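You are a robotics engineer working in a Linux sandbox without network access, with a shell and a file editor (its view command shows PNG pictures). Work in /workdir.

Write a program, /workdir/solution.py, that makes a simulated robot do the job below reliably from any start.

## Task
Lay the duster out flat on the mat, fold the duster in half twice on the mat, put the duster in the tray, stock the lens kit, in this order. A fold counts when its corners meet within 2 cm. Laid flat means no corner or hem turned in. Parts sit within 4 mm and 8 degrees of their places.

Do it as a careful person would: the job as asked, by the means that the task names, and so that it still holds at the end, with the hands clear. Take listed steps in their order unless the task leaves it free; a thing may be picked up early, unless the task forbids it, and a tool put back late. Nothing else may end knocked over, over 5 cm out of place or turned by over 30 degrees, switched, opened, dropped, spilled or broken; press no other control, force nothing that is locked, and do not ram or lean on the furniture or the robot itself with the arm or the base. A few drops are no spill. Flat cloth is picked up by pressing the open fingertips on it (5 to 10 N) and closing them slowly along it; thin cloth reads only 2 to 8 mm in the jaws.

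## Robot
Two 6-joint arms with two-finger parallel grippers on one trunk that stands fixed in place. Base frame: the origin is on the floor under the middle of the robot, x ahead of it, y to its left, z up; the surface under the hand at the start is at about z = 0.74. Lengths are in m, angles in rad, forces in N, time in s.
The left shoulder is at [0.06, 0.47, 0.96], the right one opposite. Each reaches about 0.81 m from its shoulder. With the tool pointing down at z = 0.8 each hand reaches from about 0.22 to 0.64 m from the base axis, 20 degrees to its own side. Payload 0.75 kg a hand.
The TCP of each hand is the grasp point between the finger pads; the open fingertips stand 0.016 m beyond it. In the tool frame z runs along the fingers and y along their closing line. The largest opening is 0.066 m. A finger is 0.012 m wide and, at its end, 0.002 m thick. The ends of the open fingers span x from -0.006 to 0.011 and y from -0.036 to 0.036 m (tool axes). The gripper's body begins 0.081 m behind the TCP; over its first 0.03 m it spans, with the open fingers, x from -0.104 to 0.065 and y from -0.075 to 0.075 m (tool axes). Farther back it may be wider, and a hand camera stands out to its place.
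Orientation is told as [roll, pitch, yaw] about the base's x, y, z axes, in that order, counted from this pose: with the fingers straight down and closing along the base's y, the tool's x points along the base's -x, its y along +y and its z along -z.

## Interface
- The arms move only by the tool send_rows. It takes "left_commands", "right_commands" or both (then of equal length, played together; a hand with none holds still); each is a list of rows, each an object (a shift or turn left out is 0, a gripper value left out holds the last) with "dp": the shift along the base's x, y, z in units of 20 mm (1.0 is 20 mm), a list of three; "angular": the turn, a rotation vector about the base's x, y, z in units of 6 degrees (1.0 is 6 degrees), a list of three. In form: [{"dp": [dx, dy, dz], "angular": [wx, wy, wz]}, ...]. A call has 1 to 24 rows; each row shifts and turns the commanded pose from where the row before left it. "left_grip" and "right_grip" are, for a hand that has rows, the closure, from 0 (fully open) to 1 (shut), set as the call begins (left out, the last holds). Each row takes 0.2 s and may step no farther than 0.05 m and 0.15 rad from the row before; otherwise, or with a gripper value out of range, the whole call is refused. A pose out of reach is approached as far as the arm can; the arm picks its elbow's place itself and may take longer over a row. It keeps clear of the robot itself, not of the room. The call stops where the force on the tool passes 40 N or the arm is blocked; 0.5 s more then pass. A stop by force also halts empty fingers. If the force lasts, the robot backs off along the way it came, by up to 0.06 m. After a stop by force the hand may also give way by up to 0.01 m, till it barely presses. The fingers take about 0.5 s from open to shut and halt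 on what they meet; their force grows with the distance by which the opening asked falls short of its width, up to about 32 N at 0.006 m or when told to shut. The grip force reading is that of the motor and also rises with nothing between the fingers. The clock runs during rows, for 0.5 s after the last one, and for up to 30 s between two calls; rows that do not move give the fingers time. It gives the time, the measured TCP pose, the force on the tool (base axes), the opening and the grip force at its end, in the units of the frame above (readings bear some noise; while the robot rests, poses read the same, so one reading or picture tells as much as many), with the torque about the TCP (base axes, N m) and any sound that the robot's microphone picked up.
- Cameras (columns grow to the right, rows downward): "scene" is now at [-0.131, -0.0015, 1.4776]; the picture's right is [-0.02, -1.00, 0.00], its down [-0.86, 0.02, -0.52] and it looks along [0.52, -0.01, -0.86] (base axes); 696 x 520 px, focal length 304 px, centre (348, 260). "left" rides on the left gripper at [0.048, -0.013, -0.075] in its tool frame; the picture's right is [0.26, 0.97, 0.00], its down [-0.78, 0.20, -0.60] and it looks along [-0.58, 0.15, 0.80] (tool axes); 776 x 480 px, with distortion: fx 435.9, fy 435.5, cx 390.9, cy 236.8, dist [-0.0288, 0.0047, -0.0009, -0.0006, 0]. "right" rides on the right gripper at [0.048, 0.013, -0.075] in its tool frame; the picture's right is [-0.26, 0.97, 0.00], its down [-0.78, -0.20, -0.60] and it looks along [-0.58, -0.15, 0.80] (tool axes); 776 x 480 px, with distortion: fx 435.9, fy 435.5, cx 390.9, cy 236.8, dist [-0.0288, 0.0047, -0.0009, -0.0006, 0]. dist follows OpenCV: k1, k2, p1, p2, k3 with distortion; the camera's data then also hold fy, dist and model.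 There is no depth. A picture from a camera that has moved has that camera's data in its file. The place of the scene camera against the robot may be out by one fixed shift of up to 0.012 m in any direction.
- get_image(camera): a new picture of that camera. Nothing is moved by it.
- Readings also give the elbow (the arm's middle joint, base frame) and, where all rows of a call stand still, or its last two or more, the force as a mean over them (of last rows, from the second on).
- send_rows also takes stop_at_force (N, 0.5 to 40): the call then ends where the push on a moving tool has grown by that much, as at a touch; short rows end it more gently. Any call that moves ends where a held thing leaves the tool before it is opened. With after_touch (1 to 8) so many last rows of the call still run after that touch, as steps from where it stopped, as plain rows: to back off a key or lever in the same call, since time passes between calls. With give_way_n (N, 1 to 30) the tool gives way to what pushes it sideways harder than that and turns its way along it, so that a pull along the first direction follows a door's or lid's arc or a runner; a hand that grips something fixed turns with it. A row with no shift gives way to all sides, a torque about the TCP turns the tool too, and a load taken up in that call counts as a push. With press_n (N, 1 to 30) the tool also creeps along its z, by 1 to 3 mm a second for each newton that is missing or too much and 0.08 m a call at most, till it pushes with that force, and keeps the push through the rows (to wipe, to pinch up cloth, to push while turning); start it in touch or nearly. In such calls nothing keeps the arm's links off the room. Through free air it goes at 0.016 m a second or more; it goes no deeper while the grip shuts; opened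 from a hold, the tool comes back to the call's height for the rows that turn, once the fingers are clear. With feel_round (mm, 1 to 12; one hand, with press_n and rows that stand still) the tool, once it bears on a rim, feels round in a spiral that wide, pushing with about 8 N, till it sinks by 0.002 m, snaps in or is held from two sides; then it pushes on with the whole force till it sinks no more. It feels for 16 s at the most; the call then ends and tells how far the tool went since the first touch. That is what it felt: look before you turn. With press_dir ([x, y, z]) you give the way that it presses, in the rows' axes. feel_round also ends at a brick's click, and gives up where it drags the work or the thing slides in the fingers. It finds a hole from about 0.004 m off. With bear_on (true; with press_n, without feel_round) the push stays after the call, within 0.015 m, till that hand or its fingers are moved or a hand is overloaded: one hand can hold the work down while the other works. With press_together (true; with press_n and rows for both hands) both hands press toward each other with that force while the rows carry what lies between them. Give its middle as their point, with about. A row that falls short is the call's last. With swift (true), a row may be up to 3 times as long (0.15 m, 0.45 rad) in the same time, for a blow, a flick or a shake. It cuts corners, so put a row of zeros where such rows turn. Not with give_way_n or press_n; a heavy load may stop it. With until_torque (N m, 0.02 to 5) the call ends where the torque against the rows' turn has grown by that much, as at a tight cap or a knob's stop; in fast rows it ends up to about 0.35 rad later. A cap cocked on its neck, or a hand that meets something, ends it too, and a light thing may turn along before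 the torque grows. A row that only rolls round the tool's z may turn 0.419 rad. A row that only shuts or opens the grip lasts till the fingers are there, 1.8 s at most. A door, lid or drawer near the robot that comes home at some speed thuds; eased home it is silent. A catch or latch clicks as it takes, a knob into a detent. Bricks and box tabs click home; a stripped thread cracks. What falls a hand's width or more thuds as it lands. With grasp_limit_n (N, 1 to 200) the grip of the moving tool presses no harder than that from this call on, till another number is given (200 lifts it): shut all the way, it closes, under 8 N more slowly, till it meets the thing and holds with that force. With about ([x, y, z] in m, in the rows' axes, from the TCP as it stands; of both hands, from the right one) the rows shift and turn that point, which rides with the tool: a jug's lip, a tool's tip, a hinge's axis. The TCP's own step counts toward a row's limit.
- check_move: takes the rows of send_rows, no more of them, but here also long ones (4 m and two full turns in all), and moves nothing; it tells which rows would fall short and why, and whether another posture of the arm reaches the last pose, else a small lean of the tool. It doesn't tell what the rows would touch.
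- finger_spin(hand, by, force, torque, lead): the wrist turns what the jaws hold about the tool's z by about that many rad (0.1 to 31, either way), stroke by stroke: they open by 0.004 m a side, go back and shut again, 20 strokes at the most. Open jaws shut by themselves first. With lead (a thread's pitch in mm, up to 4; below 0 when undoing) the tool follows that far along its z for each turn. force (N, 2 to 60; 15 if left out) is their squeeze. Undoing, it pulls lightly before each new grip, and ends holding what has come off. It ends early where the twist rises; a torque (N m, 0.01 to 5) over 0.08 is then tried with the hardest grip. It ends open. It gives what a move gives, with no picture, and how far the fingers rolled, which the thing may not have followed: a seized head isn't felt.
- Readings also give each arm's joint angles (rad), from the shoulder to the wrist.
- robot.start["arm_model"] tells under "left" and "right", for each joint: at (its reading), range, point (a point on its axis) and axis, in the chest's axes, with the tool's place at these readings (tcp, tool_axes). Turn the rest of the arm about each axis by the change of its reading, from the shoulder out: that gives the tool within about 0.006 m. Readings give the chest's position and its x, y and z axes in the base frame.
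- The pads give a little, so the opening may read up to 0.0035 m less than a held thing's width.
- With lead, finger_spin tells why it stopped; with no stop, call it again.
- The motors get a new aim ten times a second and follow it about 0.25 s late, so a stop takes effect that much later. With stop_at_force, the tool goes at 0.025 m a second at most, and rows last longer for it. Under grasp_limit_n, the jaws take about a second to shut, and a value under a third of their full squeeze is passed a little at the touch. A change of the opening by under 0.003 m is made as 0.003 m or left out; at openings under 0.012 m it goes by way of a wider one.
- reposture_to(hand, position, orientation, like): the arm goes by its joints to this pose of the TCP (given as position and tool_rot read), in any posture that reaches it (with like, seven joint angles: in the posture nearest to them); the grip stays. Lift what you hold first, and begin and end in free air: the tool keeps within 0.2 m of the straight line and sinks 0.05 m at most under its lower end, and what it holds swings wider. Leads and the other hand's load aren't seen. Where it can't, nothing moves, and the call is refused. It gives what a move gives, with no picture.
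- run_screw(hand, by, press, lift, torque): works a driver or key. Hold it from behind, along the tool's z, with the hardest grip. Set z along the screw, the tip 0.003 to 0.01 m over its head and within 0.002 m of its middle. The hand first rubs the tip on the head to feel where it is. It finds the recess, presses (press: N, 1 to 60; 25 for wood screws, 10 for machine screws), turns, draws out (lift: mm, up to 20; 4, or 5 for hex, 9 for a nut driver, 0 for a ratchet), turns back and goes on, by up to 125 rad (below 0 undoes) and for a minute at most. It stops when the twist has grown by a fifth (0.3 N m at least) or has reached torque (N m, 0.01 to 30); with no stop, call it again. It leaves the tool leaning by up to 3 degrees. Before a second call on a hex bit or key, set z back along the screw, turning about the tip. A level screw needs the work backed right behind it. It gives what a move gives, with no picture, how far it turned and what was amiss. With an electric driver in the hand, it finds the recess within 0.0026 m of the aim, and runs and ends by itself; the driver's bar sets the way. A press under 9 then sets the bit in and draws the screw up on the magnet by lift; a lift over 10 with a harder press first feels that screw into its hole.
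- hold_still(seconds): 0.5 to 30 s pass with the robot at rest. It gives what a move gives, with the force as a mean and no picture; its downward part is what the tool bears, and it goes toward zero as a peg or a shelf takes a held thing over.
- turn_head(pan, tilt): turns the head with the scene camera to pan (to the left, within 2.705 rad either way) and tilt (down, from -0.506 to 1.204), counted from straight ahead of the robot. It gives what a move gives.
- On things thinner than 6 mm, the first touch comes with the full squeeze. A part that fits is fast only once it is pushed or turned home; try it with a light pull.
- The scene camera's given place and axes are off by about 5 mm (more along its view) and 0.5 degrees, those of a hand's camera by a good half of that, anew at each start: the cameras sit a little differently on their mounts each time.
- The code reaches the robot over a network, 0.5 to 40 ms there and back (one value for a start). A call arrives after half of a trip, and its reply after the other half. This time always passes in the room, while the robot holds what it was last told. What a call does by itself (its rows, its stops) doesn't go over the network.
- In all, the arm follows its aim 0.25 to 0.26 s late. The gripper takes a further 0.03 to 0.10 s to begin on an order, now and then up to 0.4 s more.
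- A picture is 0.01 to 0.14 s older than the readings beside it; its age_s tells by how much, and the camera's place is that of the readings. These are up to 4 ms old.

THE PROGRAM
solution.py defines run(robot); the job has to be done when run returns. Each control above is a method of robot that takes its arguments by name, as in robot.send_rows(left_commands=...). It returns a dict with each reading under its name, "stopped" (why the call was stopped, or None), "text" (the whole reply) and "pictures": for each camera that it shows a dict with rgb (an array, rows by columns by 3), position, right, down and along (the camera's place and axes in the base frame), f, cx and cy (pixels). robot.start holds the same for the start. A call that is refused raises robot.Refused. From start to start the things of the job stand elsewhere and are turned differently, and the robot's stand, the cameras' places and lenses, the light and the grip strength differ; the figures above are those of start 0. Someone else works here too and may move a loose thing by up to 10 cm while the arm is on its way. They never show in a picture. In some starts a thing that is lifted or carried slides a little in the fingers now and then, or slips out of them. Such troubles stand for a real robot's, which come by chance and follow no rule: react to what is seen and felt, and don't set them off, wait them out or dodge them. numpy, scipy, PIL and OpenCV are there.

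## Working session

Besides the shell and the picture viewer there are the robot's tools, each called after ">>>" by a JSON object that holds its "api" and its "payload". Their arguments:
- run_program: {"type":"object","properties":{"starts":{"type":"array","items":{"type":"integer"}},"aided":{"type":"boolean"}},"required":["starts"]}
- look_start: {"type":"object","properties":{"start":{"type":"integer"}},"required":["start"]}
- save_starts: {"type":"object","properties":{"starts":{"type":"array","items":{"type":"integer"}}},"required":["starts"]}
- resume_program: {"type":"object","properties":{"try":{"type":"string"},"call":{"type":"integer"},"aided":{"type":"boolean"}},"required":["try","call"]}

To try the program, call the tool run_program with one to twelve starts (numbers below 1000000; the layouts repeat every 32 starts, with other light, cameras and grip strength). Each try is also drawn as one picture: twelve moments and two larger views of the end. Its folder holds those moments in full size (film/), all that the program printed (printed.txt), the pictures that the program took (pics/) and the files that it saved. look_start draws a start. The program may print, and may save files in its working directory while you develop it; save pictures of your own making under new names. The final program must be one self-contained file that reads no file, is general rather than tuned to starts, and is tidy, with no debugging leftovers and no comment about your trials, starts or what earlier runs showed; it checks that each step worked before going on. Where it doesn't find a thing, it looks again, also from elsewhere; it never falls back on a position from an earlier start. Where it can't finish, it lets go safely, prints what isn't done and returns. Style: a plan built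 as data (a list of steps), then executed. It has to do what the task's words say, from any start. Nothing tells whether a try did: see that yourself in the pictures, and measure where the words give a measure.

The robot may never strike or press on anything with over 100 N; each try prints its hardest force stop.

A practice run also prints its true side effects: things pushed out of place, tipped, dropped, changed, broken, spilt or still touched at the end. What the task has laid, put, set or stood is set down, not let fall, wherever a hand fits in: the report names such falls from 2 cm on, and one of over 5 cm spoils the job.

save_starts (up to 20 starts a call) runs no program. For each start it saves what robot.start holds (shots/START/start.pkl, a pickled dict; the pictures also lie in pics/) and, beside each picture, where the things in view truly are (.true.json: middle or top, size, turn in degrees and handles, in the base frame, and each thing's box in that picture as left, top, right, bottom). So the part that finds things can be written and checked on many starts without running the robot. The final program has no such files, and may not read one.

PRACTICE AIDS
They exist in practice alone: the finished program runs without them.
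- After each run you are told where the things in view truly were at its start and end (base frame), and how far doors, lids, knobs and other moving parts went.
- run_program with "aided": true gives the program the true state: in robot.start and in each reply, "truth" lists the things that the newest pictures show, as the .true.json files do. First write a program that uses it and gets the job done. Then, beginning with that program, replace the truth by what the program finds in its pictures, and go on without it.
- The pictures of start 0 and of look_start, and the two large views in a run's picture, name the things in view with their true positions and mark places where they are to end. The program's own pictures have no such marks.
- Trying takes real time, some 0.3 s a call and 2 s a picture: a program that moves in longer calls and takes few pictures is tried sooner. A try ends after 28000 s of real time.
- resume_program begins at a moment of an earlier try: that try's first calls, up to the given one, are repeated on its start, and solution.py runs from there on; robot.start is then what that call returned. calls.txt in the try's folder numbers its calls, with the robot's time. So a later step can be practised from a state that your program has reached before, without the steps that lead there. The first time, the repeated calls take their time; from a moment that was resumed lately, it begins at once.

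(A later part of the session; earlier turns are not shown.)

```bash
cd /workdir; cat src/20_pictures.py src/25_fitting.py src/40_pinch.py; cat dev/h1.py dev/l.sh
```

```text
# ---------------------------------------------------------------- pictures

@dataclass
class View:
    """A picture with its camera; the columns of axes are right, down and along."""
    rgb: np.ndarray
    position: np.ndarray
    axes: np.ndarray
    lens: np.ndarray
    distortion: np.ndarray

    @classmethod
    def of(cls, picture):
        lens = [[picture["f"], 0, picture["cx"] - 0.5],
                [0, picture.get("fy", picture["f"]), picture["cy"] - 0.5], [0, 0, 1]]
        return cls(np.ascontiguousarray(picture["rgb"]), np.array(picture["position"], float),
                   np.column_stack([picture["right"], picture["down"], picture["along"]]),
                   np.array(lens, float), np.array(picture.get("dist", np.zeros(5)), float))

    def moved(self, twist, pivot):
        rotation = turn(twist[:3])
        return View(self.rgb, pivot + twist[3:] + rotation @ (self.position - pivot),
                    rotation @ self.axes, self.lens, self.distortion)

    def in_frame(self, origin, axes):
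        return View(self.rgb, (self.position - origin) @ axes, axes.T @ self.axes, self.lens, self.distortion)

    def project(self, points):
        local = (np.asarray(points, float) - self.position) @ self.axes
        depth = np.maximum(local[..., 2], 1e-4)
        x, y = local[..., 0] / depth, local[..., 1] / depth
        k1, k2, p1, p2, k3 = self.distortion
        r2 = np.minimum(x * x + y * y, 3)
        gain = 1 + r2 * (k1 + r2 * (k2 + r2 * k3))
        x, y = (x * gain + 2 * p1 * x * y + p2 * (r2 + 2 * x * x),
                y * gain + 2 * p2 * x * y + p1 * (r2 + 2 * y * y))
        return np.stack([x, y], -1) * self.lens.diagonal()[:2] + self.lens[:2, 2]

    def rays(self, pixels):
        pixels = np.asarray(pixels, float)
        flat = cv2.undistortPoints(pixels.reshape(-1, 1, 2), self.lens, self.distortion)
        return flat.reshape(pixels.shape) @ self.axes[:, :2].T + self.axes[:, 2]

    def on_plane(self, pixels, z=TABLE):
        rays = self.rays(pixels)
        return self.position + rays * (z - self.position[2]) / rays[..., 2:]

    def from_above(self, centre, half, cell, z=TABLE):
        """The plane at height z round centre, as a map with +x up and +y to the left."""
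        steps = half - (np.arange(round(2 * half / cell)) + 0.5) * cell
        grid = np.stack(np.broadcast_arrays(centre[0] + steps[:, None], centre[1] + steps, z), -1)
        pixels = np.clip(self.project(grid), -1e4, 1e4).astype(np.float32)
        return Map(cv2.remap(self.rgb, pixels[..., 0], pixels[..., 1], cv2.INTER_CUBIC),
                   np.asarray(centre[:2]) + half - cell / 2, cell)


@dataclass
class Map:
    rgb: np.ndarray
    origin: np.ndarray
    cell: float

    def places(self, pixels):
        return self.origin - np.asarray(pixels)[..., ::-1] * self.cell

    def pixels(self, places):
        return ((self.origin - np.asarray(places)[..., :2]) / self.cell)[..., ::-1]


def channels(rgb):
    return cv2.split(cv2.GaussianBlur(rgb, (0, 0), 0.8).astype(np.float32) + 1)


def grown(mask, size):
    return cv2.dilate(mask.astype(np.uint8), np.ones((size, size))) > 0


def opened(mask, size):
    return cv2.morphologyEx(mask.astype(np.uint8), cv2.MORPH_OPEN, np.ones((size, size))) > 0


def largest(mask):
    count, labels, stats, _ = cv2.connectedComponentsWithStats(mask.astype(np.uint8))
    return labels == 1 + np.argmax(stats[1:, 4]) if count > 1 else mask


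def pixels_of(mask):
    return np.argwhere(mask)[:, ::-1].astype(float)


def sample(mask, pixels):
    """The mask's values at these pixels; False outside the picture."""
    columns, rows = np.moveaxis(np.clip(np.round(pixels), -1, mask.shape[::-1]).astype(int) + 1, -1, 0)
    return np.pad(mask, 1)[rows, columns]


def duster_mask(rgb):
    r, g, b = channels(rgb)
    return (r - b > 0.30 * r) & (r > g) & (g > 0.62 * r) & (g - b > 0.2 * r) & (r > 50)


def yellower_than_walls(rgb):
    """The duster against the room, whose walls take on the camera's colour cast."""
    r, g, b = channels(rgb)
    yellow = (g - b) / (g + b + 20)
    warm = (r > 0.98 * g) & (g > 0.62 * r)
    return warm & (yellow > np.percentile(yellow[warm & (g > 45)], 35) + 0.12)


@dataclass
class Tip:
    """A convex corner of the cloth's outline."""
    point: np.ndarray
    outward: np.ndarray
    angle: float


def outline_of(chart, mask, spacing=0.002):
    """The mask's outer border as evenly spaced places."""
    contours, _ = cv2.findContours(mask.astype(np.uint8), cv2.RETR_EXTERNAL, cv2.CHAIN_APPROX_NONE)
    border = chart.places(max(contours, key=len)[:, 0])
    border = gaussian_filter1d(border, 1.5, axis=0, mode="wrap")
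    border = np.vstack([border, border[:1]])
    along = np.r_[0, np.cumsum(norm(np.diff(border, axis=0), axis=1))]
    even = np.arange(0, along[-1], spacing)
    return np.column_stack([np.interp(even, along, coordinate) for coordinate in border.T])


def tips_of(outline, arm=13, bluntest=140):
    """The corners of an outline, each measured between the points arm steps before and after it."""
    before, after = np.roll(outline, arm, 0) - outline, np.roll(outline, -arm, 0) - outline
    sense = np.sign(cv2.contourArea(outline.astype(np.float32), oriented=True))
    angles = sense * (heading(before.T) - heading(after.T)) % 360
    sharpest = minimum_filter1d(angles, arm + 1, mode="wrap")
    return [Tip(outline[i], -unit(unit(before[i]) + unit(after[i])), angles[i])
            for i in np.flatnonzero((angles == sharpest) & (angles < bluntest))]


def mat_mask(rgb):
    r, g, b = channels(rgb)
    return largest(opened((b > 1.08 * g) & (b > 1.3 * r) & (b > 50), 3))


def mat_border(rgb):
    """Pixels where the mat meets the bare table."""
    r, g, b = channels(rgb)
    mat = mat_mask(rgb)
    bare = opened((g > 1.03 * b) & (g > 0.97 * r) & (g > 60), 5)
    border = mat & grown(~mat, 3) & grown(bare, 9) & ~grown(duster_mask(rgb), 17)
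    pixels = pixels_of(border)
    return pixels[::max(1, len(pixels) // 150)]


def off_border(view, pixels, mat):
    """How far, in pixels, seen points are from the mat's outline."""
    points = view.on_plane(pixels)
    gap = np.max(np.abs(points[:, :2] - mat) - MAT_HALF, axis=1)
    sight = points - view.position
    return gap * view.lens[0, 0] * -sight[:, 2] / np.sum(sight ** 2, axis=1)


# ---------------------------------------------------------------- fitting shapes to pictures

def log_colours(view, blur=0.8):
    return np.log(cv2.GaussianBlur(view.rgb.astype(np.float32), (0, 0), blur) + 12)


def read_at(picture, view, points):
    """The picture's values where it shows these points; not a number outside it."""
    pixels = np.clip(view.project(points), -1e4, 1e4).astype(np.float32).reshape(len(points), -1, 2)
    values = cv2.remap(picture, pixels[..., 0], pixels[..., 1], cv2.INTER_LINEAR, borderValue=[np.nan] * 4)
    return values.reshape(points.shape[:-1] + picture.shape[2:])


def grid_round(centre, half, step):
    lines = [middle + np.arange(-reach, reach + pace / 2, pace) for middle, reach, pace in zip(centre, half, step)]
    return np.stack(np.meshgrid(*lines), -1).reshape(-1, len(centre))


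def fit(score, guess, spread, blurs):
    """The values near a guess that score best, and their score.

    Ever closer swarms of values are tried; score also takes the width of the edges that it is to look for.
    """
    random = np.random.default_rng(0)
    middle, scatter = np.zeros(len(guess)), np.eye(len(guess))
    for blur in np.geomspace(*blurs, 14):
        tries = random.multivariate_normal(middle, scatter, 300)
        scores = score(guess + tries * spread, blur) - 0.004 * np.sum(tries ** 2, axis=1)
        best = tries[np.argsort(-scores)[:40]]
        scatter = 0.3 * scatter + 0.7 * (best - middle).T @ (best - middle) / len(best)
        middle = best.mean(0)
    found = guess + middle * spread
    return found, score(found[None], blurs[1])[0]


FINGER_EDGES = [((0.0146, 0.045, -0.0135), (0.0075, 0.0353, 0.0165), (1, 0, 0.6)),
                ((0.0075, 0.0333, 0.0165), (-0.0023, 0.0333, 0.0165), (0, -1, 0)),
                ((-0.0023, 0.0333, 0.0165), (-0.0076, 0.0333, -0.0135), (0, -1, 0))]


def camera_offset(views):
    """How far a hand's camera sits from its given place, by the open fingers in views in the tool's frame."""
    light = np.max([log_colours(view).mean(2) for view in views], axis=0)
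    points = np.vstack([np.linspace(start, end, 13)[1:-1] for start, end, _ in FINGER_EDGES])
    outward = np.repeat([way for _, _, way in FINGER_EDGES], 11, axis=0)
    points, outward = (np.vstack([one, one * [1, -1, 1]]) for one in (points, outward))

    def score(offsets, blur):
        outside, inside = (read_at(light, views[0], points - offsets[:, None] + way * blur * outward) for way in (1, -1))
        return np.nan_to_num((outside - inside) / (np.abs(outside - inside) + 0.3)).mean(1)

    return fit(score, np.zeros(3), np.full(3, 0.004), (0.003, 0.0003))[0]


# ---------------------------------------------------------------- taking hold of cloth

PRESS = {"press_n": 7, "press_dir": [0, 0, -1]}
FIRM_PRESS = {**PRESS, "press_n": 14, "bear_on": True}
PINCH_OPENING = 0.05


def wrist_for(hand, point, pleat, leeway, least_tilt=0, margin=0.015):
    """(cost, yaw, tilt) of the best way to pinch up a pleat of that heading at a point, or None."""
    ahead = bearing(hand, point)
    options = []
    for off in range(-leeway, leeway + 1, 5 if leeway < 30 else 10):
        for yaw in (ahead + wrap(pleat + off - ahead), ahead + wrap(pleat + off + 180 - ahead)):
            if abs(yaw - ahead) > 115:
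                continue
            for tilt in range(least_tilt, 42, 3):
                if all(reachable(hand, tips_at(point + side * margin * towards(ahead), z, yaw, tilt))
                       for side, z in [(1, TABLE), (-1, TABLE), (0, TABLE + 0.06)]):
                    options.append((abs(off) + 0.3 * tilt + 0.1 * abs(yaw - ahead), yaw, tilt))
                    break
    return min(options, default=None)


def roll_of(rig, hand):
    return np.degrees(np.arcsin(rig.tool(hand)[1][2, 1]))


def lopsided(rig, hand):
    """Where the table bears on the open fingers: 1 at one fingertip, -1 at the other, 0 at both alike."""
    force = rig.force(hand)
    torque = rig.state[hand + "_wrist_torque"] - np.cross(lowest_edge(rig.tool(hand)[1]), force)
    return torque[:2] @ towards(rig.pose(hand)[3]) / (max(force[2], 8) * rig.width(hand) / 2)


def press_level(rig, hands):
    """Press the open fingertips on the table, and roll each hand till both of them bear."""
    rig.stay(hands, rows=5, **FIRM_PRESS)
    still, steps, before = np.zeros(3), dict.fromkeys(hands, np.radians(1.1)), dict.fromkeys(hands, 0)
    for _ in range(8):
        sides = {hand: lopsided(rig, hand) for hand in hands}
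        log("level", [(hand[0], round(roll_of(rig, hand), 2), round(sides[hand], 2), rig.force(hand)[2], (rig.tips(hand) * 1000).round(1).tolist()) for hand in hands])  #D
        uneven = [hand for hand in hands if abs(sides[hand]) > 0.45]
        if not uneven:
            break
        rows = {}
        for hand in uneven:
            steps[hand] *= 0.6 if sides[hand] * before[hand] < 0 else 1
            before[hand] = np.clip(sides[hand], -1, 1)
            rows[hand] = [(still, at(towards(rig.pose(hand)[3]), 0) * steps[hand] * before[hand]), (still, still)]
        rig.send(rows, **FIRM_PRESS)


@dataclass
class Hold:
    """Where to pinch: at a tip of the cloth, in a pleat of that heading.

    With an offset the outer fingertip stands that far from the tip; without, the jaws close across the tip.
    """
    tip: Tip
    pleat: float
    offset: np.ndarray = None

    @classmethod
    def across(cls, tip):
        return cls(tip, heading(tip.outward))

    def wrist(self, hand):
        if self.offset is None:
            return wrist_for(hand, self.tip.point - 0.02 * self.tip.outward, self.pleat, 50)
        return wrist_for(hand, self.tip.point + self.offset - 0.01 * self.tip.outward, self.pleat, 20, 15)


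def viewpoint(point, z, yaw, tilt, aside=0.0):
    """A pose from which the hand's camera sees a point between the open fingers."""
    pose = tips_at(point, z, yaw, tilt)
    pose[:3] = at(point, z) - tool_axes(*pose[3:]) @ [-0.028, aside, 0.095]
    return pose


def height_of(views, point):
    """The height of the cloth's border, which the first view shows over a point of the table."""
    masks = [duster_mask(view.rgb) for view in views]
    pixel = views[0].project(at(point, TABLE))
    steps = np.linspace(-0.012, 0.012, 25)
    square = np.array([(x, y, 0) for x in steps for y in steps])

    def mismatch(z):
        points = views[0].on_plane(pixel, z) + square
        one, other = (sample(mask, view.project(points)) for mask, view in zip(masks, views))
        return np.mean(one != other) + 0.3 * (z - TABLE)

    return min(TABLE + np.arange(0, 0.05, 0.002), key=mismatch)


def pinch_spot(views, hold, yaw, opening):
    """Where to close the jaws, from two close views of the tip; None if it is not there."""
    def cloth_at(z, around, radius):
        chart = views[0].from_above(around, 0.08, 0.0005, z)
        mask = opened(duster_mask(chart.rgb), 5)
        places = chart.places(pixels_of(mask))
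        return chart, mask, places[norm(places - around, axis=1) < radius]

    _, _, cloth = cloth_at(TABLE, hold.tip.point, 0.035 if hold.offset is not None else 0.05)
    if len(cloth) < 50:
        save("p", views[0].rgb, text="none")  #D
        return None
    seen = cloth[np.argmax(cloth @ hold.tip.outward)]
    z = height_of(views, seen)
    end = views[0].on_plane(views[0].project(at(seen, TABLE)), z)[:2]
    chart, mask, cloth = cloth_at(z, end, 0.025)
    across, steps = towards(yaw + 90), np.arange(-0.05, 0.0501, 0.001)
    if hold.offset is not None:
        spot = end + hold.offset - across * np.sign(across @ hold.tip.outward) * opening / 2
    else:
        inward = unit(cloth.mean(0) - end)
        for depth in np.arange(0.014, 0.029, 0.002):
            covered = steps[sample(mask, chart.pixels(end + depth * inward + steps[:, None] * across))]
            if len(covered) > 1000 * opening + 3:
                break
        if len(covered) == 0:
            return None
        slack = max(0, (np.ptp(covered) - opening) / 2 - 0.003)
        middle = (covered[0] + covered[-1]) / 2
        spot = end + depth * inward + across * (middle - np.clip(middle, -slack, slack))
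    save("p", chart.rgb, chart.pixels(np.array([hold.tip.point, end, spot + across * opening / 2, spot - across * opening / 2])), f"z{(z - TABLE) * 1000:.0f} {off_corner(at(end, z))}")  #D
    return spot


def holding(rig, hand):
    return 0.0002 < rig.width(hand) < 0.025 and rig.state[hand + "_grip_force"] > 1.5


def touch_down(rig, spots, wrists, opening, within, aim=None):
    """Press the fingertips on the spots, after rehearsing the way in the air; land again where they miss.

    within gives each hand's leeway along its heading and along its jaws.  After each landing, aim may tell a better spot.
    """
    hover = 0.016
    poses = {hand: tips_at(spot, TABLE + hover, *wrists[hand]) for hand, spot in spots.items()}
    rig.move({hand: [pose + np.r_[height * UP, 0, 0, 0] for height in (0.03, 0.004)] for hand, pose in poses.items()},
             step=0.03, grip=dict.fromkeys(spots, opening))
    for _ in range(2):
        rig.swoop({hand: rig.miss(hand, pose) for hand, pose in poses.items()}, 0.015)
    fixes, drop, deeper = {hand: rig.miss(hand, pose) * 0.7 for hand, pose in poses.items()}, 0.015, hover
    for attempt in range(8):
        rig.swoop(fixes, drop, deeper)
        rig.stay(fixes, rows=4, **PRESS)
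        if aim:
            poses = {hand: tips_at(aim(hand), TABLE + hover, *wrists[hand]) for hand in fixes}
        misses = {hand: rig.miss(hand, poses[hand]) * [1, 1, 1, 1, 1, 0] for hand in fixes}
        log("TOUCH", *[(h, (m[3:5] * 1000).round(1).tolist(), np.degrees(m[:3]).round(1).tolist(), rig.force(h)) for h, m in misses.items()])  #D
        fixes = {hand: miss * (0.8 if attempt else 1) for hand, miss in misses.items() if np.any(
            np.abs(miss[3:5] @ towards(wrists[hand][0] + np.array([0, 90]))) > np.multiply(within[hand], 1 + 0.1 * attempt))}
        drop, deeper = 0.021, 0.0
        if not fixes:
            break


def shut_on(rig, hands):
    """Close the pressed fingertips along the cloth. Returns the hands that missed, lifted clear."""
    for hand in hands: hp(rig, hand)  #D
    for _ in range(2):
        if rig.stay(hands, grip=dict.fromkeys(hands, 0), grasp_limit_n=30, **PRESS) and all(
                rig.width(hand) < 0.01 for hand in hands):
            break
    for hand in hands: log("CLOSED", _calls[0], hand, rig.width(hand), rig.state[hand + "_grip_force"])  #D
    rig.shift(dict.fromkeys(hands, 0.014 * UP), step=0.002, grip=dict.fromkeys(hands, 0), grasp_limit_n=200)
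    for hand in hands: hp(rig, hand); log("SHUT", _calls[0], hand, rig.width(hand), rig.state[hand + "_grip_force"], rig.tips(hand), rig.force(hand)[2], own())  #D
    missed = [hand for hand in hands if not holding(rig, hand)]
    if missed:
        rig.shift(dict.fromkeys(missed, 0.03 * UP))
    return missed


def close_on(rig, spots, wrists, opening, lift=0.055):
    """Press the fingertips on the spots, close them along the cloth and lift. Returns the hands that missed."""
    poses = {hand: tips_at(spot, TABLE + 0.009, *wrists[hand]) for hand, spot in spots.items()}
    rig.move({hand: [pose + np.r_[height * UP, 0, 0, 0] for height in (0.04, 0.012)] for hand, pose in poses.items()},
             step=0.02, grip=dict.fromkeys(spots, opening))
    rig.settle(poses, 0.002)
    press_level(rig, spots)
    for _ in range(3):
        if rig.stay(spots, grip=dict.fromkeys(spots, 0), grasp_limit_n=30, **PRESS) and all(
                rig.width(hand) < 0.006 for hand in spots):
            break
    rig.shift({hand: lift * UP for hand in spots}, grip=dict.fromkeys(spots, 0), grasp_limit_n=200)
    for hand in spots: log("PINCH", hand, opening, wrists[hand], rig.width(hand), off_corner(rig.tips(hand)))  #D
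    return [hand for hand in spots if not holding(rig, hand)]


def pinch(rig, holds):
    """Pinch up the cloth at each given hand's hold. True if every hand has it."""
    wrists = {hand: hold.wrist(hand)[1:] for hand, hold in holds.items()}
    waiting, opening = list(holds), PINCH_OPENING
    for hand, hold in holds.items():
        rig.trail[hand] = -np.sign(hold.tip.outward @ towards(wrists[hand][0]))
    rig.rise(waiting, 0.86)
    for attempt in range(3):
        views = {hand: [] for hand in waiting}
        for aside in (0.03, 0.0):
            poses = {hand: viewpoint(holds[hand].tip.point, TABLE, *wrists[hand], aside * SIDE_OF[hand])
                     for hand in waiting}
            if aside and not attempt:
                poses = {hand: [np.r_[pose[:2], 0.88, pose[3:]], pose] for hand, pose in poses.items()}
            rig.move(poses, grip=dict.fromkeys(waiting, FULL_OPENING))
            for hand in waiting:
                views[hand].insert(0, rig.look(hand))
        spots = {hand: pinch_spot(views[hand], holds[hand], wrists[hand][0], opening) for hand in waiting}
        if any(spot is None for spot in spots.values()):
            return False
        waiting = close_on(rig, spots, wrists, opening)
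        if not waiting:
            return True
        opening = min(FULL_OPENING, opening + 0.008)
    return False


def let_go(rig, hands, opening=0.03):
    rig.stay(hands, grip=dict.fromkeys(hands, opening))
    rig.rise(hands, 0.86)


def set_down(rig, hands):
    rig.move({hand: rig.pose(hand) - np.r_[max(0, rig.tips(hand)[2] - TABLE - 0.02) * UP, 0, 0, 0] for hand in hands})
    let_go(rig, hands)


def span(rig):
    return norm(rig.tips("left") - rig.tips("right"))


def stretch(rig, most):
    """Part the hands till the cloth is taut, or to the given width."""
    apart = unit(rig.tips("left") - rig.tips("right"))
    for _ in range(4):
        before = span(rig)
        if before > most - 0.004 or not all(holding(rig, hand) for hand in HANDS):
            break
        way = apart * (most + 0.006 - before) / 2
        rig.shift({"left": way, "right": -way}, step=0.004, stop_at_force=5)
        log("stretch", before, span(rig))  #D
        if span(rig) < before + 0.004:
            break


def stroke_wrist(hand, start, end):
    farthest = max(start, end, key=lambda p: norm(p - SHOULDER[hand][:2]))
    return wrist_for(hand, farthest, bearing(hand, farthest), 0, 2, margin=0.002)


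def share_in_reach(hand, start, shift):
    """How much of a stroke along the table a hand can make."""
    return next((share for share in np.arange(1, 0, -0.025) if stroke_wrist(hand, start, start + share * shift)), 0)


def drag(rig, strokes, wrists=None, opening=0):
    """Press the fingertips of each hand on the cloth at a start and slide it along the table to an end."""
    wrists = wrists or {hand: stroke_wrist(hand, *stroke)[1:] for hand, stroke in strokes.items()}
    rig.move({hand: [tips_at(start, TABLE + height, *wrists[hand]) for height in (0.05, 0.018)]
              for hand, (start, _) in strokes.items()}, grip=dict.fromkeys(strokes, opening))
    rig.settle({hand: tips_at(start, TABLE + 0.01, *wrists[hand]) for hand, (start, _) in strokes.items()}, 0.004)
    rig.stay(strokes, rows=6, **PRESS)
    begun = {hand: rig.tips(hand)[:2] for hand in strokes}
    ordered = dict(begun)
    pieces = 1 + int(max(norm(end - start) for start, end in strokes.values()) / 0.03)
    for piece in range(1, pieces + 4):
        ways = {hand: begun[hand] + (end - start) * min(1, piece / pieces) - rig.tips(hand)[:2]
                for hand, (start, end) in strokes.items()}
        if piece > pieces and max(ways[hand] @ unit(end - start) for hand, (start, end) in strokes.items()) < 0.002:
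            break
        rig.shift({hand: at(way, 0) for hand, way in ways.items()}, step=0.007, **PRESS)
        ordered = {hand: ordered[hand] + ways[hand] for hand in strokes}
    log("SLID", [((end - start) * 1000, (rig.tips(hand)[:2] - begun[hand]) * 1000, (ordered[hand] - begun[hand]) * 1000) for hand, (start, end) in strokes.items()])  #D
    still = np.zeros(3)
    rig.send({hand: [(at(rig.tips(hand)[:2] - ordered[hand], 0) / 3, still)] * 3 + [(0.016 * UP, still)] * 3
              for hand in strokes})
    log("LIFTED", [(rig.tips(hand) - at(begun[hand], TABLE)) * 1000 for hand in strokes])  #D
MAXCALLS[0]=200
def run(robot):
    rig,mat=resumed(robot)
    fold_once(rig,mat); lies_doubled(rig,mat); fold_twice(rig,mat); rig.park(); sv(rig); log('R final',own(),gaps())
#!/bin/bash
cd /workdir; date; d=$(ls -d runs/*_start${2:-3} | tail -1); echo $d; grep -E "^(R |BARE|SLID|LIFTED|TOUCH|SHUT|HUNG|DOWN|Trace|.*Error|.*Failed|.*Refused)" $d/log.txt | cut -c1-260 | head -50; n=$(basename $d | cut -c1-3); python3 dev/m.py ${n}_${2:-3} 5 384 ${1:-c,h,s}
```

```bash
cd /workdir; cat src/50_spread.py src/85_tray.py src/90_plan.py
```

```text
# ---------------------------------------------------------------- spreading the duster

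DIAGONAL = 0.355


def duster_outline(rig, mat, note=""):
    """The duster's outline on the table, as the scene camera sees it."""
    view = rig.look("scene")
    chart = view.from_above(mat, 0.33, 0.0015, TABLE + 0.002)
    mask = largest(opened(duster_mask(chart.rgb), 3))
    if mask.sum() < 500:
        raise Failed("the duster is not in sight")
    outline = outline_of(chart, mask)
    vp(view, chart, f"{note} A={area_of(outline):.4f}", [tip.point for tip in tips_of(outline)])  #D
    return outline


def area_of(outline):
    return cv2.contourArea(outline.astype(np.float32))


def hanging_cloth(rig, camera, top):
    """A view, and the pixels in it of the cloth that hangs below top."""
    view = rig.look(camera)
    mask = yellower_than_walls(view.rgb)
    if camera == "scene":
        mask &= ~(yellower_than_walls(rig.backdrop) & (cv2.absdiff(view.rgb, rig.backdrop).max(2) < 30))
        frame = view.project([top + [0, y, z] for y, z in [(-0.27, 0.02), (0.27, 0.02), (0.27, -0.52), (-0.27, -0.52)]])
        mask &= cv2.fillConvexPoly(np.zeros(mask.shape), frame.round().astype(np.int32), 1) > 0
    return view, pixels_of(largest(opened(mask, 3)))


def upright(view, pixels, point, axis):
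    """The places of pixels in the upright plane through a point that is square to the base's x (0) or y (1)."""
    rays = view.rays(pixels)
    return view.position + rays * (point[axis] - view.position[axis]) / rays[:, [axis]]


def hanging_shape(rig):
    """How far the duster hangs below the hands, and the area that it spans."""
    top = (rig.tips("left") + rig.tips("right")) / 2
    view, pixels = hanging_cloth(rig, "scene", top)
    if len(pixels) < 50:
        return SIDE, 0.0
    points = upright(view, pixels, top, 0)
    area = area_of(cv2.convexHull(points[:, 1:].astype(np.float32)))
    save("s", view.rgb[0:360, 170:530], [view.project(c) - [170, 0] for c in own()], f"D={top[2] - points[:, 2].min():.3f} A={area:.3f} {[off_corner(rig.tips(h)) for h in HANDS]}"); log("HANG", top, own() - top, span(rig), [(rig.width(h), rig.state[h + "_grip_force"]) for h in HANDS])  #D
    return np.clip(top[2] - points[:, 2].min(), 0.15, 0.33), area


def hands_holding(rig):
    return [hand for hand in HANDS if holding(rig, hand)]


def near_edge(mat):
    return mat[0] - MAT_HALF[0] - 0.025


def in_the_open(mat, point):
    """Whether a place is clear of the tray and of the table's edge."""
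    return point[1] > mat[1] - MAT_HALF[1] - 0.012 and point[0] > near_edge(mat) + 0.01


def take_an_end(rig, mat, outline):
    """Pinch any end of the duster, or else its middle, with the hand that gets there best."""
    options = [(tip.angle + Hold.across(tip).wrist(hand)[0] + 120 * rig.random.random(), hand, tip)
               for tip in tips_of(outline, bluntest=160) for hand in HANDS
               if in_the_open(mat, tip.point - [0.015, 0.03]) and Hold.across(tip).wrist(hand)]
    if options:
        _, hand, tip = min(options, key=lambda option: option[0])
        pinch(rig, {hand: Hold.across(tip)})
        return
    middle = max(grid_round(outline.mean(0), [0.06, 0.06], [0.01, 0.01]),
                 key=lambda p: cv2.pointPolygonTest(outline.astype(np.float32), p.tolist(), True))
    for hand in HANDS:
        wrist = wrist_for(hand, middle, bearing(hand, middle), 20)
        if wrist:
            close_on(rig, {hand: middle}, {hand: wrist[1:]}, PINCH_OPENING)
            return
    raise Failed("the duster is out of reach")


def dangle(rig, mat, hand, roll):
    """Let the duster hang from one raised hand, leaving its jaws that far round from the top."""
    top = np.array([0.39, 0.08 if hand == "left" else np.clip(mat[1] - 0.2, -0.08, -0.04), 1.40])
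    ahead, now = bearing(hand, top), rig.pose(hand)
    raised = tips_at(top, top[2], ahead - SIDE_OF[hand] * roll + 90 * (1 - rig.trail[hand]), 72, ahead)
    rig.move({hand: [np.r_[now[:2], max(now[2], 1.05), now[3:]], raised]})
    rig.stay([hand], rows=8)


def level_at(hand, point, back=0.0):
    """The pose with level fingers that point across the table, their tips that far short of a point."""
    yaw = -90 * SIDE_OF[hand]
    return np.r_[point - (back + FINGERTIP) * at(towards(yaw), 0), yaw, 90 * towards(yaw)]


def lowest_of(points):
    return points[points[:, 2] < points[:, 2].min() + 0.003].mean(0)


def lean_of(points, tip, above):
    """How far the middle of the hanging cloth lies beside its tip, that far above it."""
    band = points[(np.abs(points[:, 2] - tip[2] - above) < 0.003) & (norm(points - tip, axis=1) < above + 0.04)]
    return np.clip((band.min(0) + band.max(0)) / 2 - tip, -0.012, 0.012) * [1, 1, 0] if len(band) else np.zeros(3)


def lowest_corner(rig, hand, top, above):
    """Where to take the cloth that hangs from top, that far above its lowest tip; None if it is not seen."""
    scene, frontal = hanging_cloth(rig, "scene", top)
    if len(frontal) < 100:
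        return None
    tip, sights = lowest_of(upright(scene, frontal, top, 0)), []
    save("s", scene.rgb[0:360, 170:530], [scene.project(c) - [170, 0] for c in [tip, *own()[np.argsort(own()[:, 2])[:1]]]], f"D={top[2] - tip[2]:.3f} {[off_corner(top)]}")  #D
    for back, lower, aside in [(0.15, 0.05, 0.0), (0.09, 0.02, 0.03), (0.09, 0.02, -0.03)]:
        rig.move({hand: level_at(hand, at(tip + [aside, 0, 0], max(tip[2] - lower, 0.92)), back)}, grip={hand: FULL_OPENING})
        view, pixels = hanging_cloth(rig, hand, top)
        if len(pixels) < 200:
            save("a", view.rgb, text="none")  #D
            return None
        tip = lowest_of(upright(view, pixels, tip, 1))
        save("a", view.rgb, [view.project(tip), view.project(own()[own()[:, 2].argmin()])] if len(own()) else [], f"{hand[0]} {off_corner(tip)}")  #D
        sights.append((view.position, unit(tip - view.position)))
        tip[1] = lowest_of(upright(scene, frontal, tip, 0))[1]
    (one, from_one), (two, from_two) = sights[1:]
    ranges, gap = np.linalg.lstsq(np.c_[from_one, -from_two], two - one, rcond=None)[:2]
    crossing = two + ranges[1] * from_two
    log("TIP", "scene", (own()[own()[:, 2].argmin()] - tip) * 1000, "hand", (own()[own()[:, 2].argmin()] - crossing) * 1000, np.sqrt(gap.sum()) * 1000, norm(frontal - scene.project(crossing), axis=1).min())  #D
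    if gap.sum() < 0.005 ** 2 and norm(frontal - scene.project(crossing), axis=1).min() < 5 and norm(crossing - tip) < 0.07:
        tip = crossing
    sideways = upright(view, pixels, tip, 1)
    tip = lowest_of(sideways)
    return tip + above * UP + lean_of(sideways, tip, above) + lean_of(upright(scene, frontal, tip, 0), tip, above)


def take_lowest_corner(rig, mat, holder):
    """Dangle the duster and take its lowest tip, which is a corner, with the other hand. True if both hold it."""
    taker = HANDS[holder == "left"]
    rig.trail[taker] = 1
    for roll, above in [(90, 0.02), (125, 0.025), (70, 0.03), (150, 0.035)]:
        dangle(rig, mat, holder, roll)
        if not holding(rig, holder):
            break
        spot = lowest_corner(rig, taker, rig.tips(holder), above)
        if spot is not None:
            rig.settle({taker: level_at(taker, spot, 0.05)}, 0.004)
            rig.move({taker: level_at(taker, spot, -0.014)}, step=0.015)
            rig.settle({taker: level_at(taker, spot, -0.014)}, 0.004)
            rig.stay([taker], grip={taker: 0}, grasp_limit_n=200)
            rig.stay([taker], rows=2)
            hp(rig, taker, "air"); log("AIR", taker, rig.width(taker), rig.state[taker + "_grip_force"], off_corner(rig.tips(taker)), (own()[off_corner(rig.tips(taker))[0]] - rig.tips(taker)) if len(own()) else None, span(rig))  #D
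            if holding(rig, taker) and (rig.width(taker) > 0.001 or not holding(rig, holder)):
                return holding(rig, holder)
            rig.stay([taker], grip={taker: FULL_OPENING})
            rig.move({taker: level_at(taker, spot, 0.2)})
    return False


def hand_over(rig, mat, holder):
    """Pass the duster on by its lowest corner, unless the hands then hold it by a whole diagonal."""
    if not take_lowest_corner(rig, mat, holder):
        if hands_holding(rig) == [holder]:
            rig.park([HANDS[holder == "left"]])
            put_down(rig, mat, holder)
    elif span(rig) < DIAGONAL:
        hold_abreast(rig, mat, 0.9 * span(rig))
        rig.stay([holder], grip={holder: FULL_OPENING})
        rig.shift({holder: np.array([0, 0.06 * SIDE_OF[holder], 0.04])})


def put_down(rig, mat, hand):
    """Lower the duster from one hand onto the middle of the mat."""
    place = np.array([mat[0] - 0.08, min(mat[1], 0.12) if hand == "right" else mat[1]])
    yaw = bearing(hand, place)
    rig.move({hand: [tips_at(place + [0.04, 0], 1.2, yaw, 30), tips_at(place, TABLE + 0.04, yaw, 15)]})
    let_go(rig, [hand], FULL_OPENING)


def abreast(rig, y, width, x, z, tilt, lean=None):
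    """Poses for the hands on a line across the table, the right one at y."""
    places = {"left": (x, y + width), "right": (x, y)}
    return {hand: tips_at(p, z, -87 * SIDE_OF[hand] * rig.trail[hand], tilt, bearing(hand, p) if lean is None else lean)
            for hand, p in places.items()}


def hold_abreast(rig, mat, width):
    hung = abreast(rig, min(mat[1] - 0.14, 0.06), width, mat[0] - 0.04, 1.17, 35)
    lift = np.r_[max(0, 0.88 - min(rig.pose(hand)[2] for hand in HANDS)) * UP, 0, 0, 0]
    rig.move({hand: [rig.pose(hand) + lift, hung[hand]] for hand in HANDS})
    rig.move(hung)


def right_reach(y, distance):
    """How far ahead a place at y is when it has that distance from the right shoulder."""
    return SHOULDER["right"][0] + np.sqrt(distance ** 2 - (y - SHOULDER["right"][1]) ** 2)


def lay(rig, y, width, depth, touch, ending):
    """Let the hanging cloth touch down at x = touch, and trail it towards the robot through the last stations.

    Where the right hand falls far short of that, the cloth is swung out. True if both hands still hold it.
    """
    reached, hung = min(touch, right_reach(y, 0.755)), TABLE + depth
    log("LAY", width, depth, y, reached, touch)  #D
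    if touch - reached > 0.08:
        parts = [([(reached - 0.14, hung + 0.04, 68)], 0.025),
                 ([(reached, hung + 0.025, 68), (reached, hung - 0.022, 68)], 0.048), (ending, 0.025)]
    else:
        parts = [([(reached, hung + 0.04, 35)], 0.025), ([(reached - 0.06, hung - 0.03, 35), *ending], 0.025)]
    for stations, step in parts:
        poses = [abreast(rig, y, width, *station) for station in stations]
        rig.move({hand: [pose[hand] for pose in poses] for hand in HANDS}, step=step)
        if len(hands_holding(rig)) < 2:
            return False
        if step > 0.03: sv2(rig, "swung"); log("SWUNG", own())  #D
    return True


def take_next_corner(rig, mat, width, depth):
    """Lay down the triangle that hangs from a diagonal, and take its apex with the left hand."""
    y = np.clip(max(mat[1] - 0.15, 0.03), mat[1] - 0.18, mat[1] + 0.25 - width)
    near, rest = near_edge(mat) + 0.025, max(0.02, depth - 0.24)
    if not lay(rig, y, width, depth, near + min(depth, 0.24) + 0.08,
               [(near + 0.03, TABLE + rest + 0.03, 25), (near, TABLE + rest, 25)]):
        return
    set_down(rig, ["left"])
    rig.park(["left"])
    held, options = rig.tips("right")[:2], []
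    for tip in tips_of(duster_outline(rig, mat, "laid")):
        hem = tip.point - held
        if hem[0] > 0.08 and norm(hem) > 0.22 and Hold.across(tip).wrist("left"):
            options.append((max(0, abs(norm(hem) - SIDE + 0.015) - 0.015) * 1000
                            + 0.5 * abs(tip.angle - 90) + 0.5 * heading(hem), tip))
    log("NEXT", [(cost, tip.point, norm(tip.point - held), tip.angle, off_corner(tip.point)) for cost, tip in options])  #D
    if options:
        pinch(rig, {"left": Hold.across(min(options, key=lambda option: option[0])[1])})
    else:
        set_down(rig, ["right"])


def right_hem(mat):
    """The y at which the spread duster's right hem is clear of the tray and yet in reach."""
    return np.clip(-0.03, mat[1] - 0.188, mat[1] - 0.165)


def lay_over_edge(rig, mat, width, depth):
    """Trail the hanging cloth out till its held hem is past the table's edge, where it unfurls when let go."""
    edge = near_edge(mat)
    if not lay(rig, right_hem(mat) + 0.037, width, depth, edge + 0.40,
               [(edge + 0.03, TABLE + 0.08, 10), (edge - 0.035, TABLE + 0.06, 20, 180), (edge - 0.035, TABLE + 0.016, 30, 180)]):
        return
    rig.look("scene"); log("OVER", own())  #D
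    rig.stay(HANDS, grip=dict.fromkeys(HANDS, 0.03))
    rig.shift({hand: np.array([0.04, 0, 0.08]) for hand in HANDS})


def hem_holds(mat, outline):
    """Holds at both ends of the cleanest hem that the hands can reach, in pleats that run along it; or None."""
    tips = [tip for tip in tips_of(outline, bluntest=135) if in_the_open(mat, tip.point)]
    options = []
    for left, right in permutations(tips, 2):
        hem = left.point - right.point
        outward = towards(heading(hem) - 90)
        outward *= np.sign((left.point - outline.mean(0)) @ outward)
        beyond = (outline - left.point) @ outward
        if 0.22 < norm(hem) < 0.335 and -20 < heading(hem) < 130 and beyond.max() < 0.04 and beyond.min() < -0.1:
            sag = norm(outline - (left.point + right.point) / 2, axis=1).min()
            cost = 1000 * abs(norm(hem) - SIDE) + 0.5 * (abs(left.angle - 90) + abs(right.angle - 90)) + 500 * (beyond.max() + sag)
            options.append((cost + 0.1 * abs(heading(hem) - 90), {
                hand: Hold(Tip(tip.point, unit(outward + SIDE_OF[hand] * unit(hem)), 90), heading(hem),
                           -0.005 * outward - 0.02 * SIDE_OF[hand] * unit(hem)) for hand, tip in zip(HANDS, (left, right))}))
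    log("HEMS", [(cost, [off_corner(hold.tip.point) for hold in holds.values()], [bool(hold.wrist(hand)) for hand, hold in holds.items()]) for cost, holds in options])  #D
    return next((holds for cost, holds in sorted(options, key=lambda option: option[0])
                 if cost < 120 and all(hold.wrist(hand) for hand, hold in holds.items())), None)


def far_corners(outline):
    """The left and the right end of a far hem that lies at its full length; or None."""
    options = []
    for left, right in permutations(tips_of(outline, bluntest=125), 2):
        hem = left.point - right.point
        ahead = towards(heading(hem) - 90)
        if abs(norm(hem) - SIDE) < 0.028 and ahead[0] > 0.7 and np.max((outline - left.point) @ ahead) < 0.02:
            options.append((abs(norm(hem) - SIDE), [left.point, right.point]))
    return np.array(min(options, key=lambda option: option[0])[1]) if options else None


def lies_square(mat, outline):
    """Whether the cloth has its full width all the way from its far hem to the table's edge."""
    corners = far_corners(outline)
    if corners is None:
        return False
    along = unit(corners[0] - corners[1])
    on_table = outline[outline[:, 0] > near_edge(mat) + 0.015]
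    across, behind = ((on_table - corners[1]) @ np.c_[along, towards(heading(along) + 90)]).T
    lengths = np.array([behind[np.abs(across - side) < 0.015].max(initial=0.01) for side in (0, norm(corners[0] - corners[1]))])
    ends = corners[::-1] + lengths[:, None] * towards(heading(along) + 90)
    fill = area_of(on_table) / (lengths.mean() * SIDE)
    log("SQUARE", norm(corners[0] - corners[1]), lengths, ends, fill)  #D
    return fill > 0.95 and all(end[0] < near_edge(mat) + 0.03 or length > SIDE - 0.012 for end, length in zip(ends, lengths))


def draw_onto_mat(rig, mat):
    """Pull the duster onto the mat by its far corners: by both as far as the right hand reaches, then by turns."""
    far = mat[0] - MAT_HALF[0] + SIDE + 0.008
    goals = np.array([[far, right_hem(mat) + SIDE], [far, right_hem(mat)]])
    for _ in range(12):
        rig.park()
        corners = far_corners(duster_outline(rig, mat, "draw"))
        log("DRAW", corners is not None and goals - corners)  #D
        if corners is None or np.max(goals[:, 0] - corners[:, 0]) < 0.018:
            return
        along, lags = unit(corners[0] - corners[1]), goals - corners
        starts = corners + 0.015 * (towards(heading(along) + 90) - np.outer([1, -1], along))
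        share = share_in_reach("right", starts[1], lags[1])
        if share * lags[:, 0].min() > 0.025:
            strokes = {hand: (start, start + share * lag) for hand, start, lag in zip(HANDS, starts, lags)}
        else:
            last = np.argmax(lags[:, 0])
            outward = 1 - 2 * last
            shift = np.array([min(lags[last, 0], np.ptp(lags[:, 0]) + 0.025), outward * np.clip(outward * lags[last, 1], 0.002, 0.01)])
            share, hand = max((share_in_reach(hand, starts[last], shift), hand) for hand in HANDS)
            if share * shift[0] < 0.012:
                return
            strokes = {hand: (starts[last], starts[last] + share * shift)}
        log("STROKES", strokes)  #D
        rig.rise(strokes, 0.82)
        drag(rig, strokes)


@dataclass
class Sheet:
    """The four-sided figure that an outline follows; corners run far left, far right, near right, near left."""
    corners: np.ndarray
    gaps: np.ndarray
    waviness: float

    @classmethod
    def of(cls, outline):
        box = cv2.boxPoints(cv2.minAreaRect(outline.astype(np.float32))).astype(float)
        box = box[np.argsort(-wrap(heading((box - box.mean(0)).T) + 90))]
        corners = np.roll(box, -np.argmax(box @ [1, 1]), 0)
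        for tolerance in (0.015, 0.005):
            lines = []
            for start, end in zip(corners, np.roll(corners, -1, 0)):
                along = unit(end - start)
                s, d = ((outline - start) @ np.c_[along, along[::-1] * [-1, 1]]).T
                near = (np.abs(d) < tolerance) & (s > 0.012) & (s < norm(end - start) - 0.012)
                slope, offset = np.polyfit(s[near], d[near], 1) if near.sum() > 15 else (0, 0)
                normal = along[::-1] * [-1, 1] - slope * along
                lines.append(np.r_[normal, normal @ start + offset])
            lines = np.array(lines)
            corners = np.array([np.linalg.solve(lines[[i - 1, i], :2], lines[[i - 1, i], 2]) for i in range(4)])
        return cls(corners, np.array([norm(outline - corner, axis=1).min() for corner in corners]),
                   np.abs(outline @ lines[:, :2].T - lines[:, 2]).min(1).max())

    @property
    def sides(self):
        return norm(np.roll(self.corners, -1, 0) - self.corners, axis=1)


def sheet_seen(rig, mat, note=""):
    rig.park()
    sheet = Sheet.of(duster_outline(rig, mat, note))
    log("SHEET", note, sheet.corners, sheet.sides, sheet.gaps, sheet.waviness, [off_corner(c) for c in sheet.corners])  #D
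    return sheet


def has_shape(sheet, mat, width, depth, leeway):
    """Whether the sheet is a plain rectangle of that size on the mat."""
    return (np.all(np.abs(sheet.sides - [width, depth] * 2) < leeway) and max(sheet.gaps.max(), sheet.waviness) < 0.016
            and np.all(np.abs(sheet.corners - mat) < MAT_HALF + 0.021))


def lies_flat(rig, mat):
    return has_shape(sheet_seen(rig, mat, "flat?"), mat, SIDE, SIDE, 0.014)


def work_in_the_air(rig, mat):
    """Open out the duster between both hands, and go on as its shape allows."""
    diagonal = span(rig) > DIAGONAL
    width = span(rig) + 0.008
    hold_abreast(rig, mat, width)
    if not diagonal:
        stretch(rig, 0.275)
        width = max(width, span(rig) + 0.008)
    depth, area = hanging_shape(rig)
    if len(hands_holding(rig)) < 2:
        return
    if diagonal:
        take_next_corner(rig, mat, width, depth)
    elif area > 0.066 and depth > 0.25:
        lay_over_edge(rig, mat, width, depth)
    else:
        let_go(rig, [HANDS[rig.random.integers(2)]], FULL_OPENING)


def duster_found(rig, mat):
    """The outline of the duster on the table; if it is not there, it may cling to a shut hand."""
    for hand in HANDS:
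        try:
            return duster_outline(rig, mat, "free")
        except Failed:
            put_down(rig, mat, hand)
            rig.park()
    return duster_outline(rig, mat)


def spread(rig, mat):
    """Pass the duster from corner to corner till it hangs open, trail it out, and draw it onto the mat."""
    retakes, drawn = 0, False
    for _ in range(70):
        hands = hands_holding(rig)
        log("ROUND", rig.state["time"], _calls[0], hands, retakes)  #D
        idle = [hand for hand in HANDS if hand not in hands]
        if hands and idle and rig.width(idle[0]) < 0.01:
            rig.stay(idle, grip={idle[0]: FULL_OPENING})
        rig.park(idle)
        if len(hands) == 2:
            work_in_the_air(rig, mat)
            drawn = False
        elif hands:
            hand_over(rig, mat, hands[0])
            retakes = 0
        else:
            outline = duster_found(rig, mat)
            if not drawn and lies_square(mat, outline):
                draw_onto_mat(rig, mat)
                drawn = True
                if lies_flat(rig, mat):
                    return
            elif area_of(outline) > 0.03 and retakes < 3 and (holds := hem_holds(mat, outline)):
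                pinch(rig, holds)
                retakes += 1
            else:
                take_an_end(rig, mat, outline)
    raise Failed("the duster would not lie flat")


# ---------------------------------------------------------------- putting the duster in the tray

BAY, BAY_HALF = np.array([-0.140, 0.0]), 0.103
INTO_BAY = [(-0.08, 0.04, 0.805, 95), (-0.04, -0.008, 0.80, 120), (0.02, -0.036, 0.79, 135), (0.061, -0.053, 0.757, 135)]


def rack_seen(rig, mat):
    for again in (False, True):
        rack = take_stock(rig, mat, [], again)[0]
        if rack is not None:
            return rack
    raise Failed("the tray was not found")


def put_in_tray(rig, mat):
    """Draw the folded duster over the tray's rim by the corner where its creases meet, which binds all layers."""
    rack = rack_seen(rig, mat)
    sheet = sheet_seen(rig, mat, "twice")
    inward = unit(sheet.corners[0] - sheet.corners[2])
    reach = wrist_for("right", sheet.corners[2] + 0.025 * inward, heading(inward), 0)
    if reach is None:
        raise Failed("the duster is out of reach")
    wrists = {"right": reach[1:]}
    for depth in (0.016, 0.02, 0.024):
        corner = corner_in(look_closely(rig, {"right": sheet.corners[2]}, wrists)["right"], sheet.corners[2], -inward)
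        touch_down(rig, {"right": corner + depth * inward}, wrists, 0.04, {"right": (0.004, 0.004)})
        if not shut_on(rig, RIGHT):
            break
    require_hold(rig, RIGHT)
    log("TAKEN", gaps())  #D
    start = rig.tips("right")[:2]
    poses = [tips_at(start - 0.007 * inward, 0.785, *reach[1:]), tips_at(start - [0.02, 0.05], 0.80, reach[1] + 20)]
    poses += [tips_at(placed(BAY + [[x, y]], rack)[0, 0], z, rack[3] + yaw) for x, y, z, yaw in INTO_BAY]
    rig.move({"right": poses}, step=0.015)
    rig.move({"right": poses[-1]})
    let_go(rig, RIGHT, 0.02)


def lies_in_tray(rig, mat):
    rack = rack_seen(rig, mat)
    middle = placed(BAY[None], rack)[0, 0, :2]
    outline = duster_outline(rig, middle, "in tray?")
    offsets = (outline - middle) @ np.c_[towards(rack[3]), towards(rack[3] + 90)]
    log("INTRAY", np.abs(offsets).max(0), area_of(outline), gaps())  #D
    return np.abs(offsets).max() < BAY_HALF + 0.02 and 0.018 < area_of(outline) < 0.031


# ---------------------------------------------------------------- the job

@dataclass
class Step:
    """A step of the job; check tells whether it has worked, and begun is the step to go back to if it is spoilt."""
    name: str
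    act: callable
    check: callable
    begun: int


def make_plan():
    plan = [Step("lay the duster out flat", spread, lies_flat, 0),
            Step("fold the duster once", fold_once, lies_doubled, 0),
            Step("fold the duster again", fold_twice, lies_quartered, 0),
            Step("put the duster in the tray", put_in_tray, lies_in_tray, 0)]
    for part in KIT:
        plan.append(Step(f"stock the {part.name}", partial(stock, part=part), partial(is_stocked, part=part), len(plan)))
    return plan


def succeeds(rig, action, mat):
    try:
        return action(rig, mat) not in (False,)
    except (Failed, rig.robot.Refused) as trouble:
        print(trouble)
        log("TROUBLE", _calls[0], str(trouble)[:300])  #D
        return False


def execute(rig, mat, plan):
    """Work through the plan; returns the steps that are not done."""
    index, setbacks = 0, 0
    while index < len(plan) and setbacks < 6:
        step = plan[index]
        log("STEP", step.name, rig.state["time"], _calls[0])  #D
        if succeeds(rig, step.act, mat) and succeeds(rig, step.check, mat):
            log("DONE", step.name, rig.state["time"], _calls[0], gaps())  #D
            if index + 1 == STOP_AFTER: return []  #D
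            if index + 1 == CYCLE: index = -1  #D
            index += 1
            continue
        log("FAILED", step.name, rig.state["time"], _calls[0], gaps())  #D
        setbacks += 1
        if setbacks > SETBACKS: return plan[index:]  #D
        if index > step.begun and (hands_holding(rig) or not succeeds(rig, plan[index - 1].check, mat)):
            index = step.begun
    return plan[index:]


def run(robot):
    rig = Rig(robot)
    mat = survey(rig)
    log("CAL", mat.tolist(), {k: v.round(5).tolist() for k, v in rig.errors.items()}); pickle.dump((mat, rig.errors), open("cal.pkl", "wb"))  #D
    for step in execute(rig, mat, make_plan()):
        print("not done:", step.name)
```

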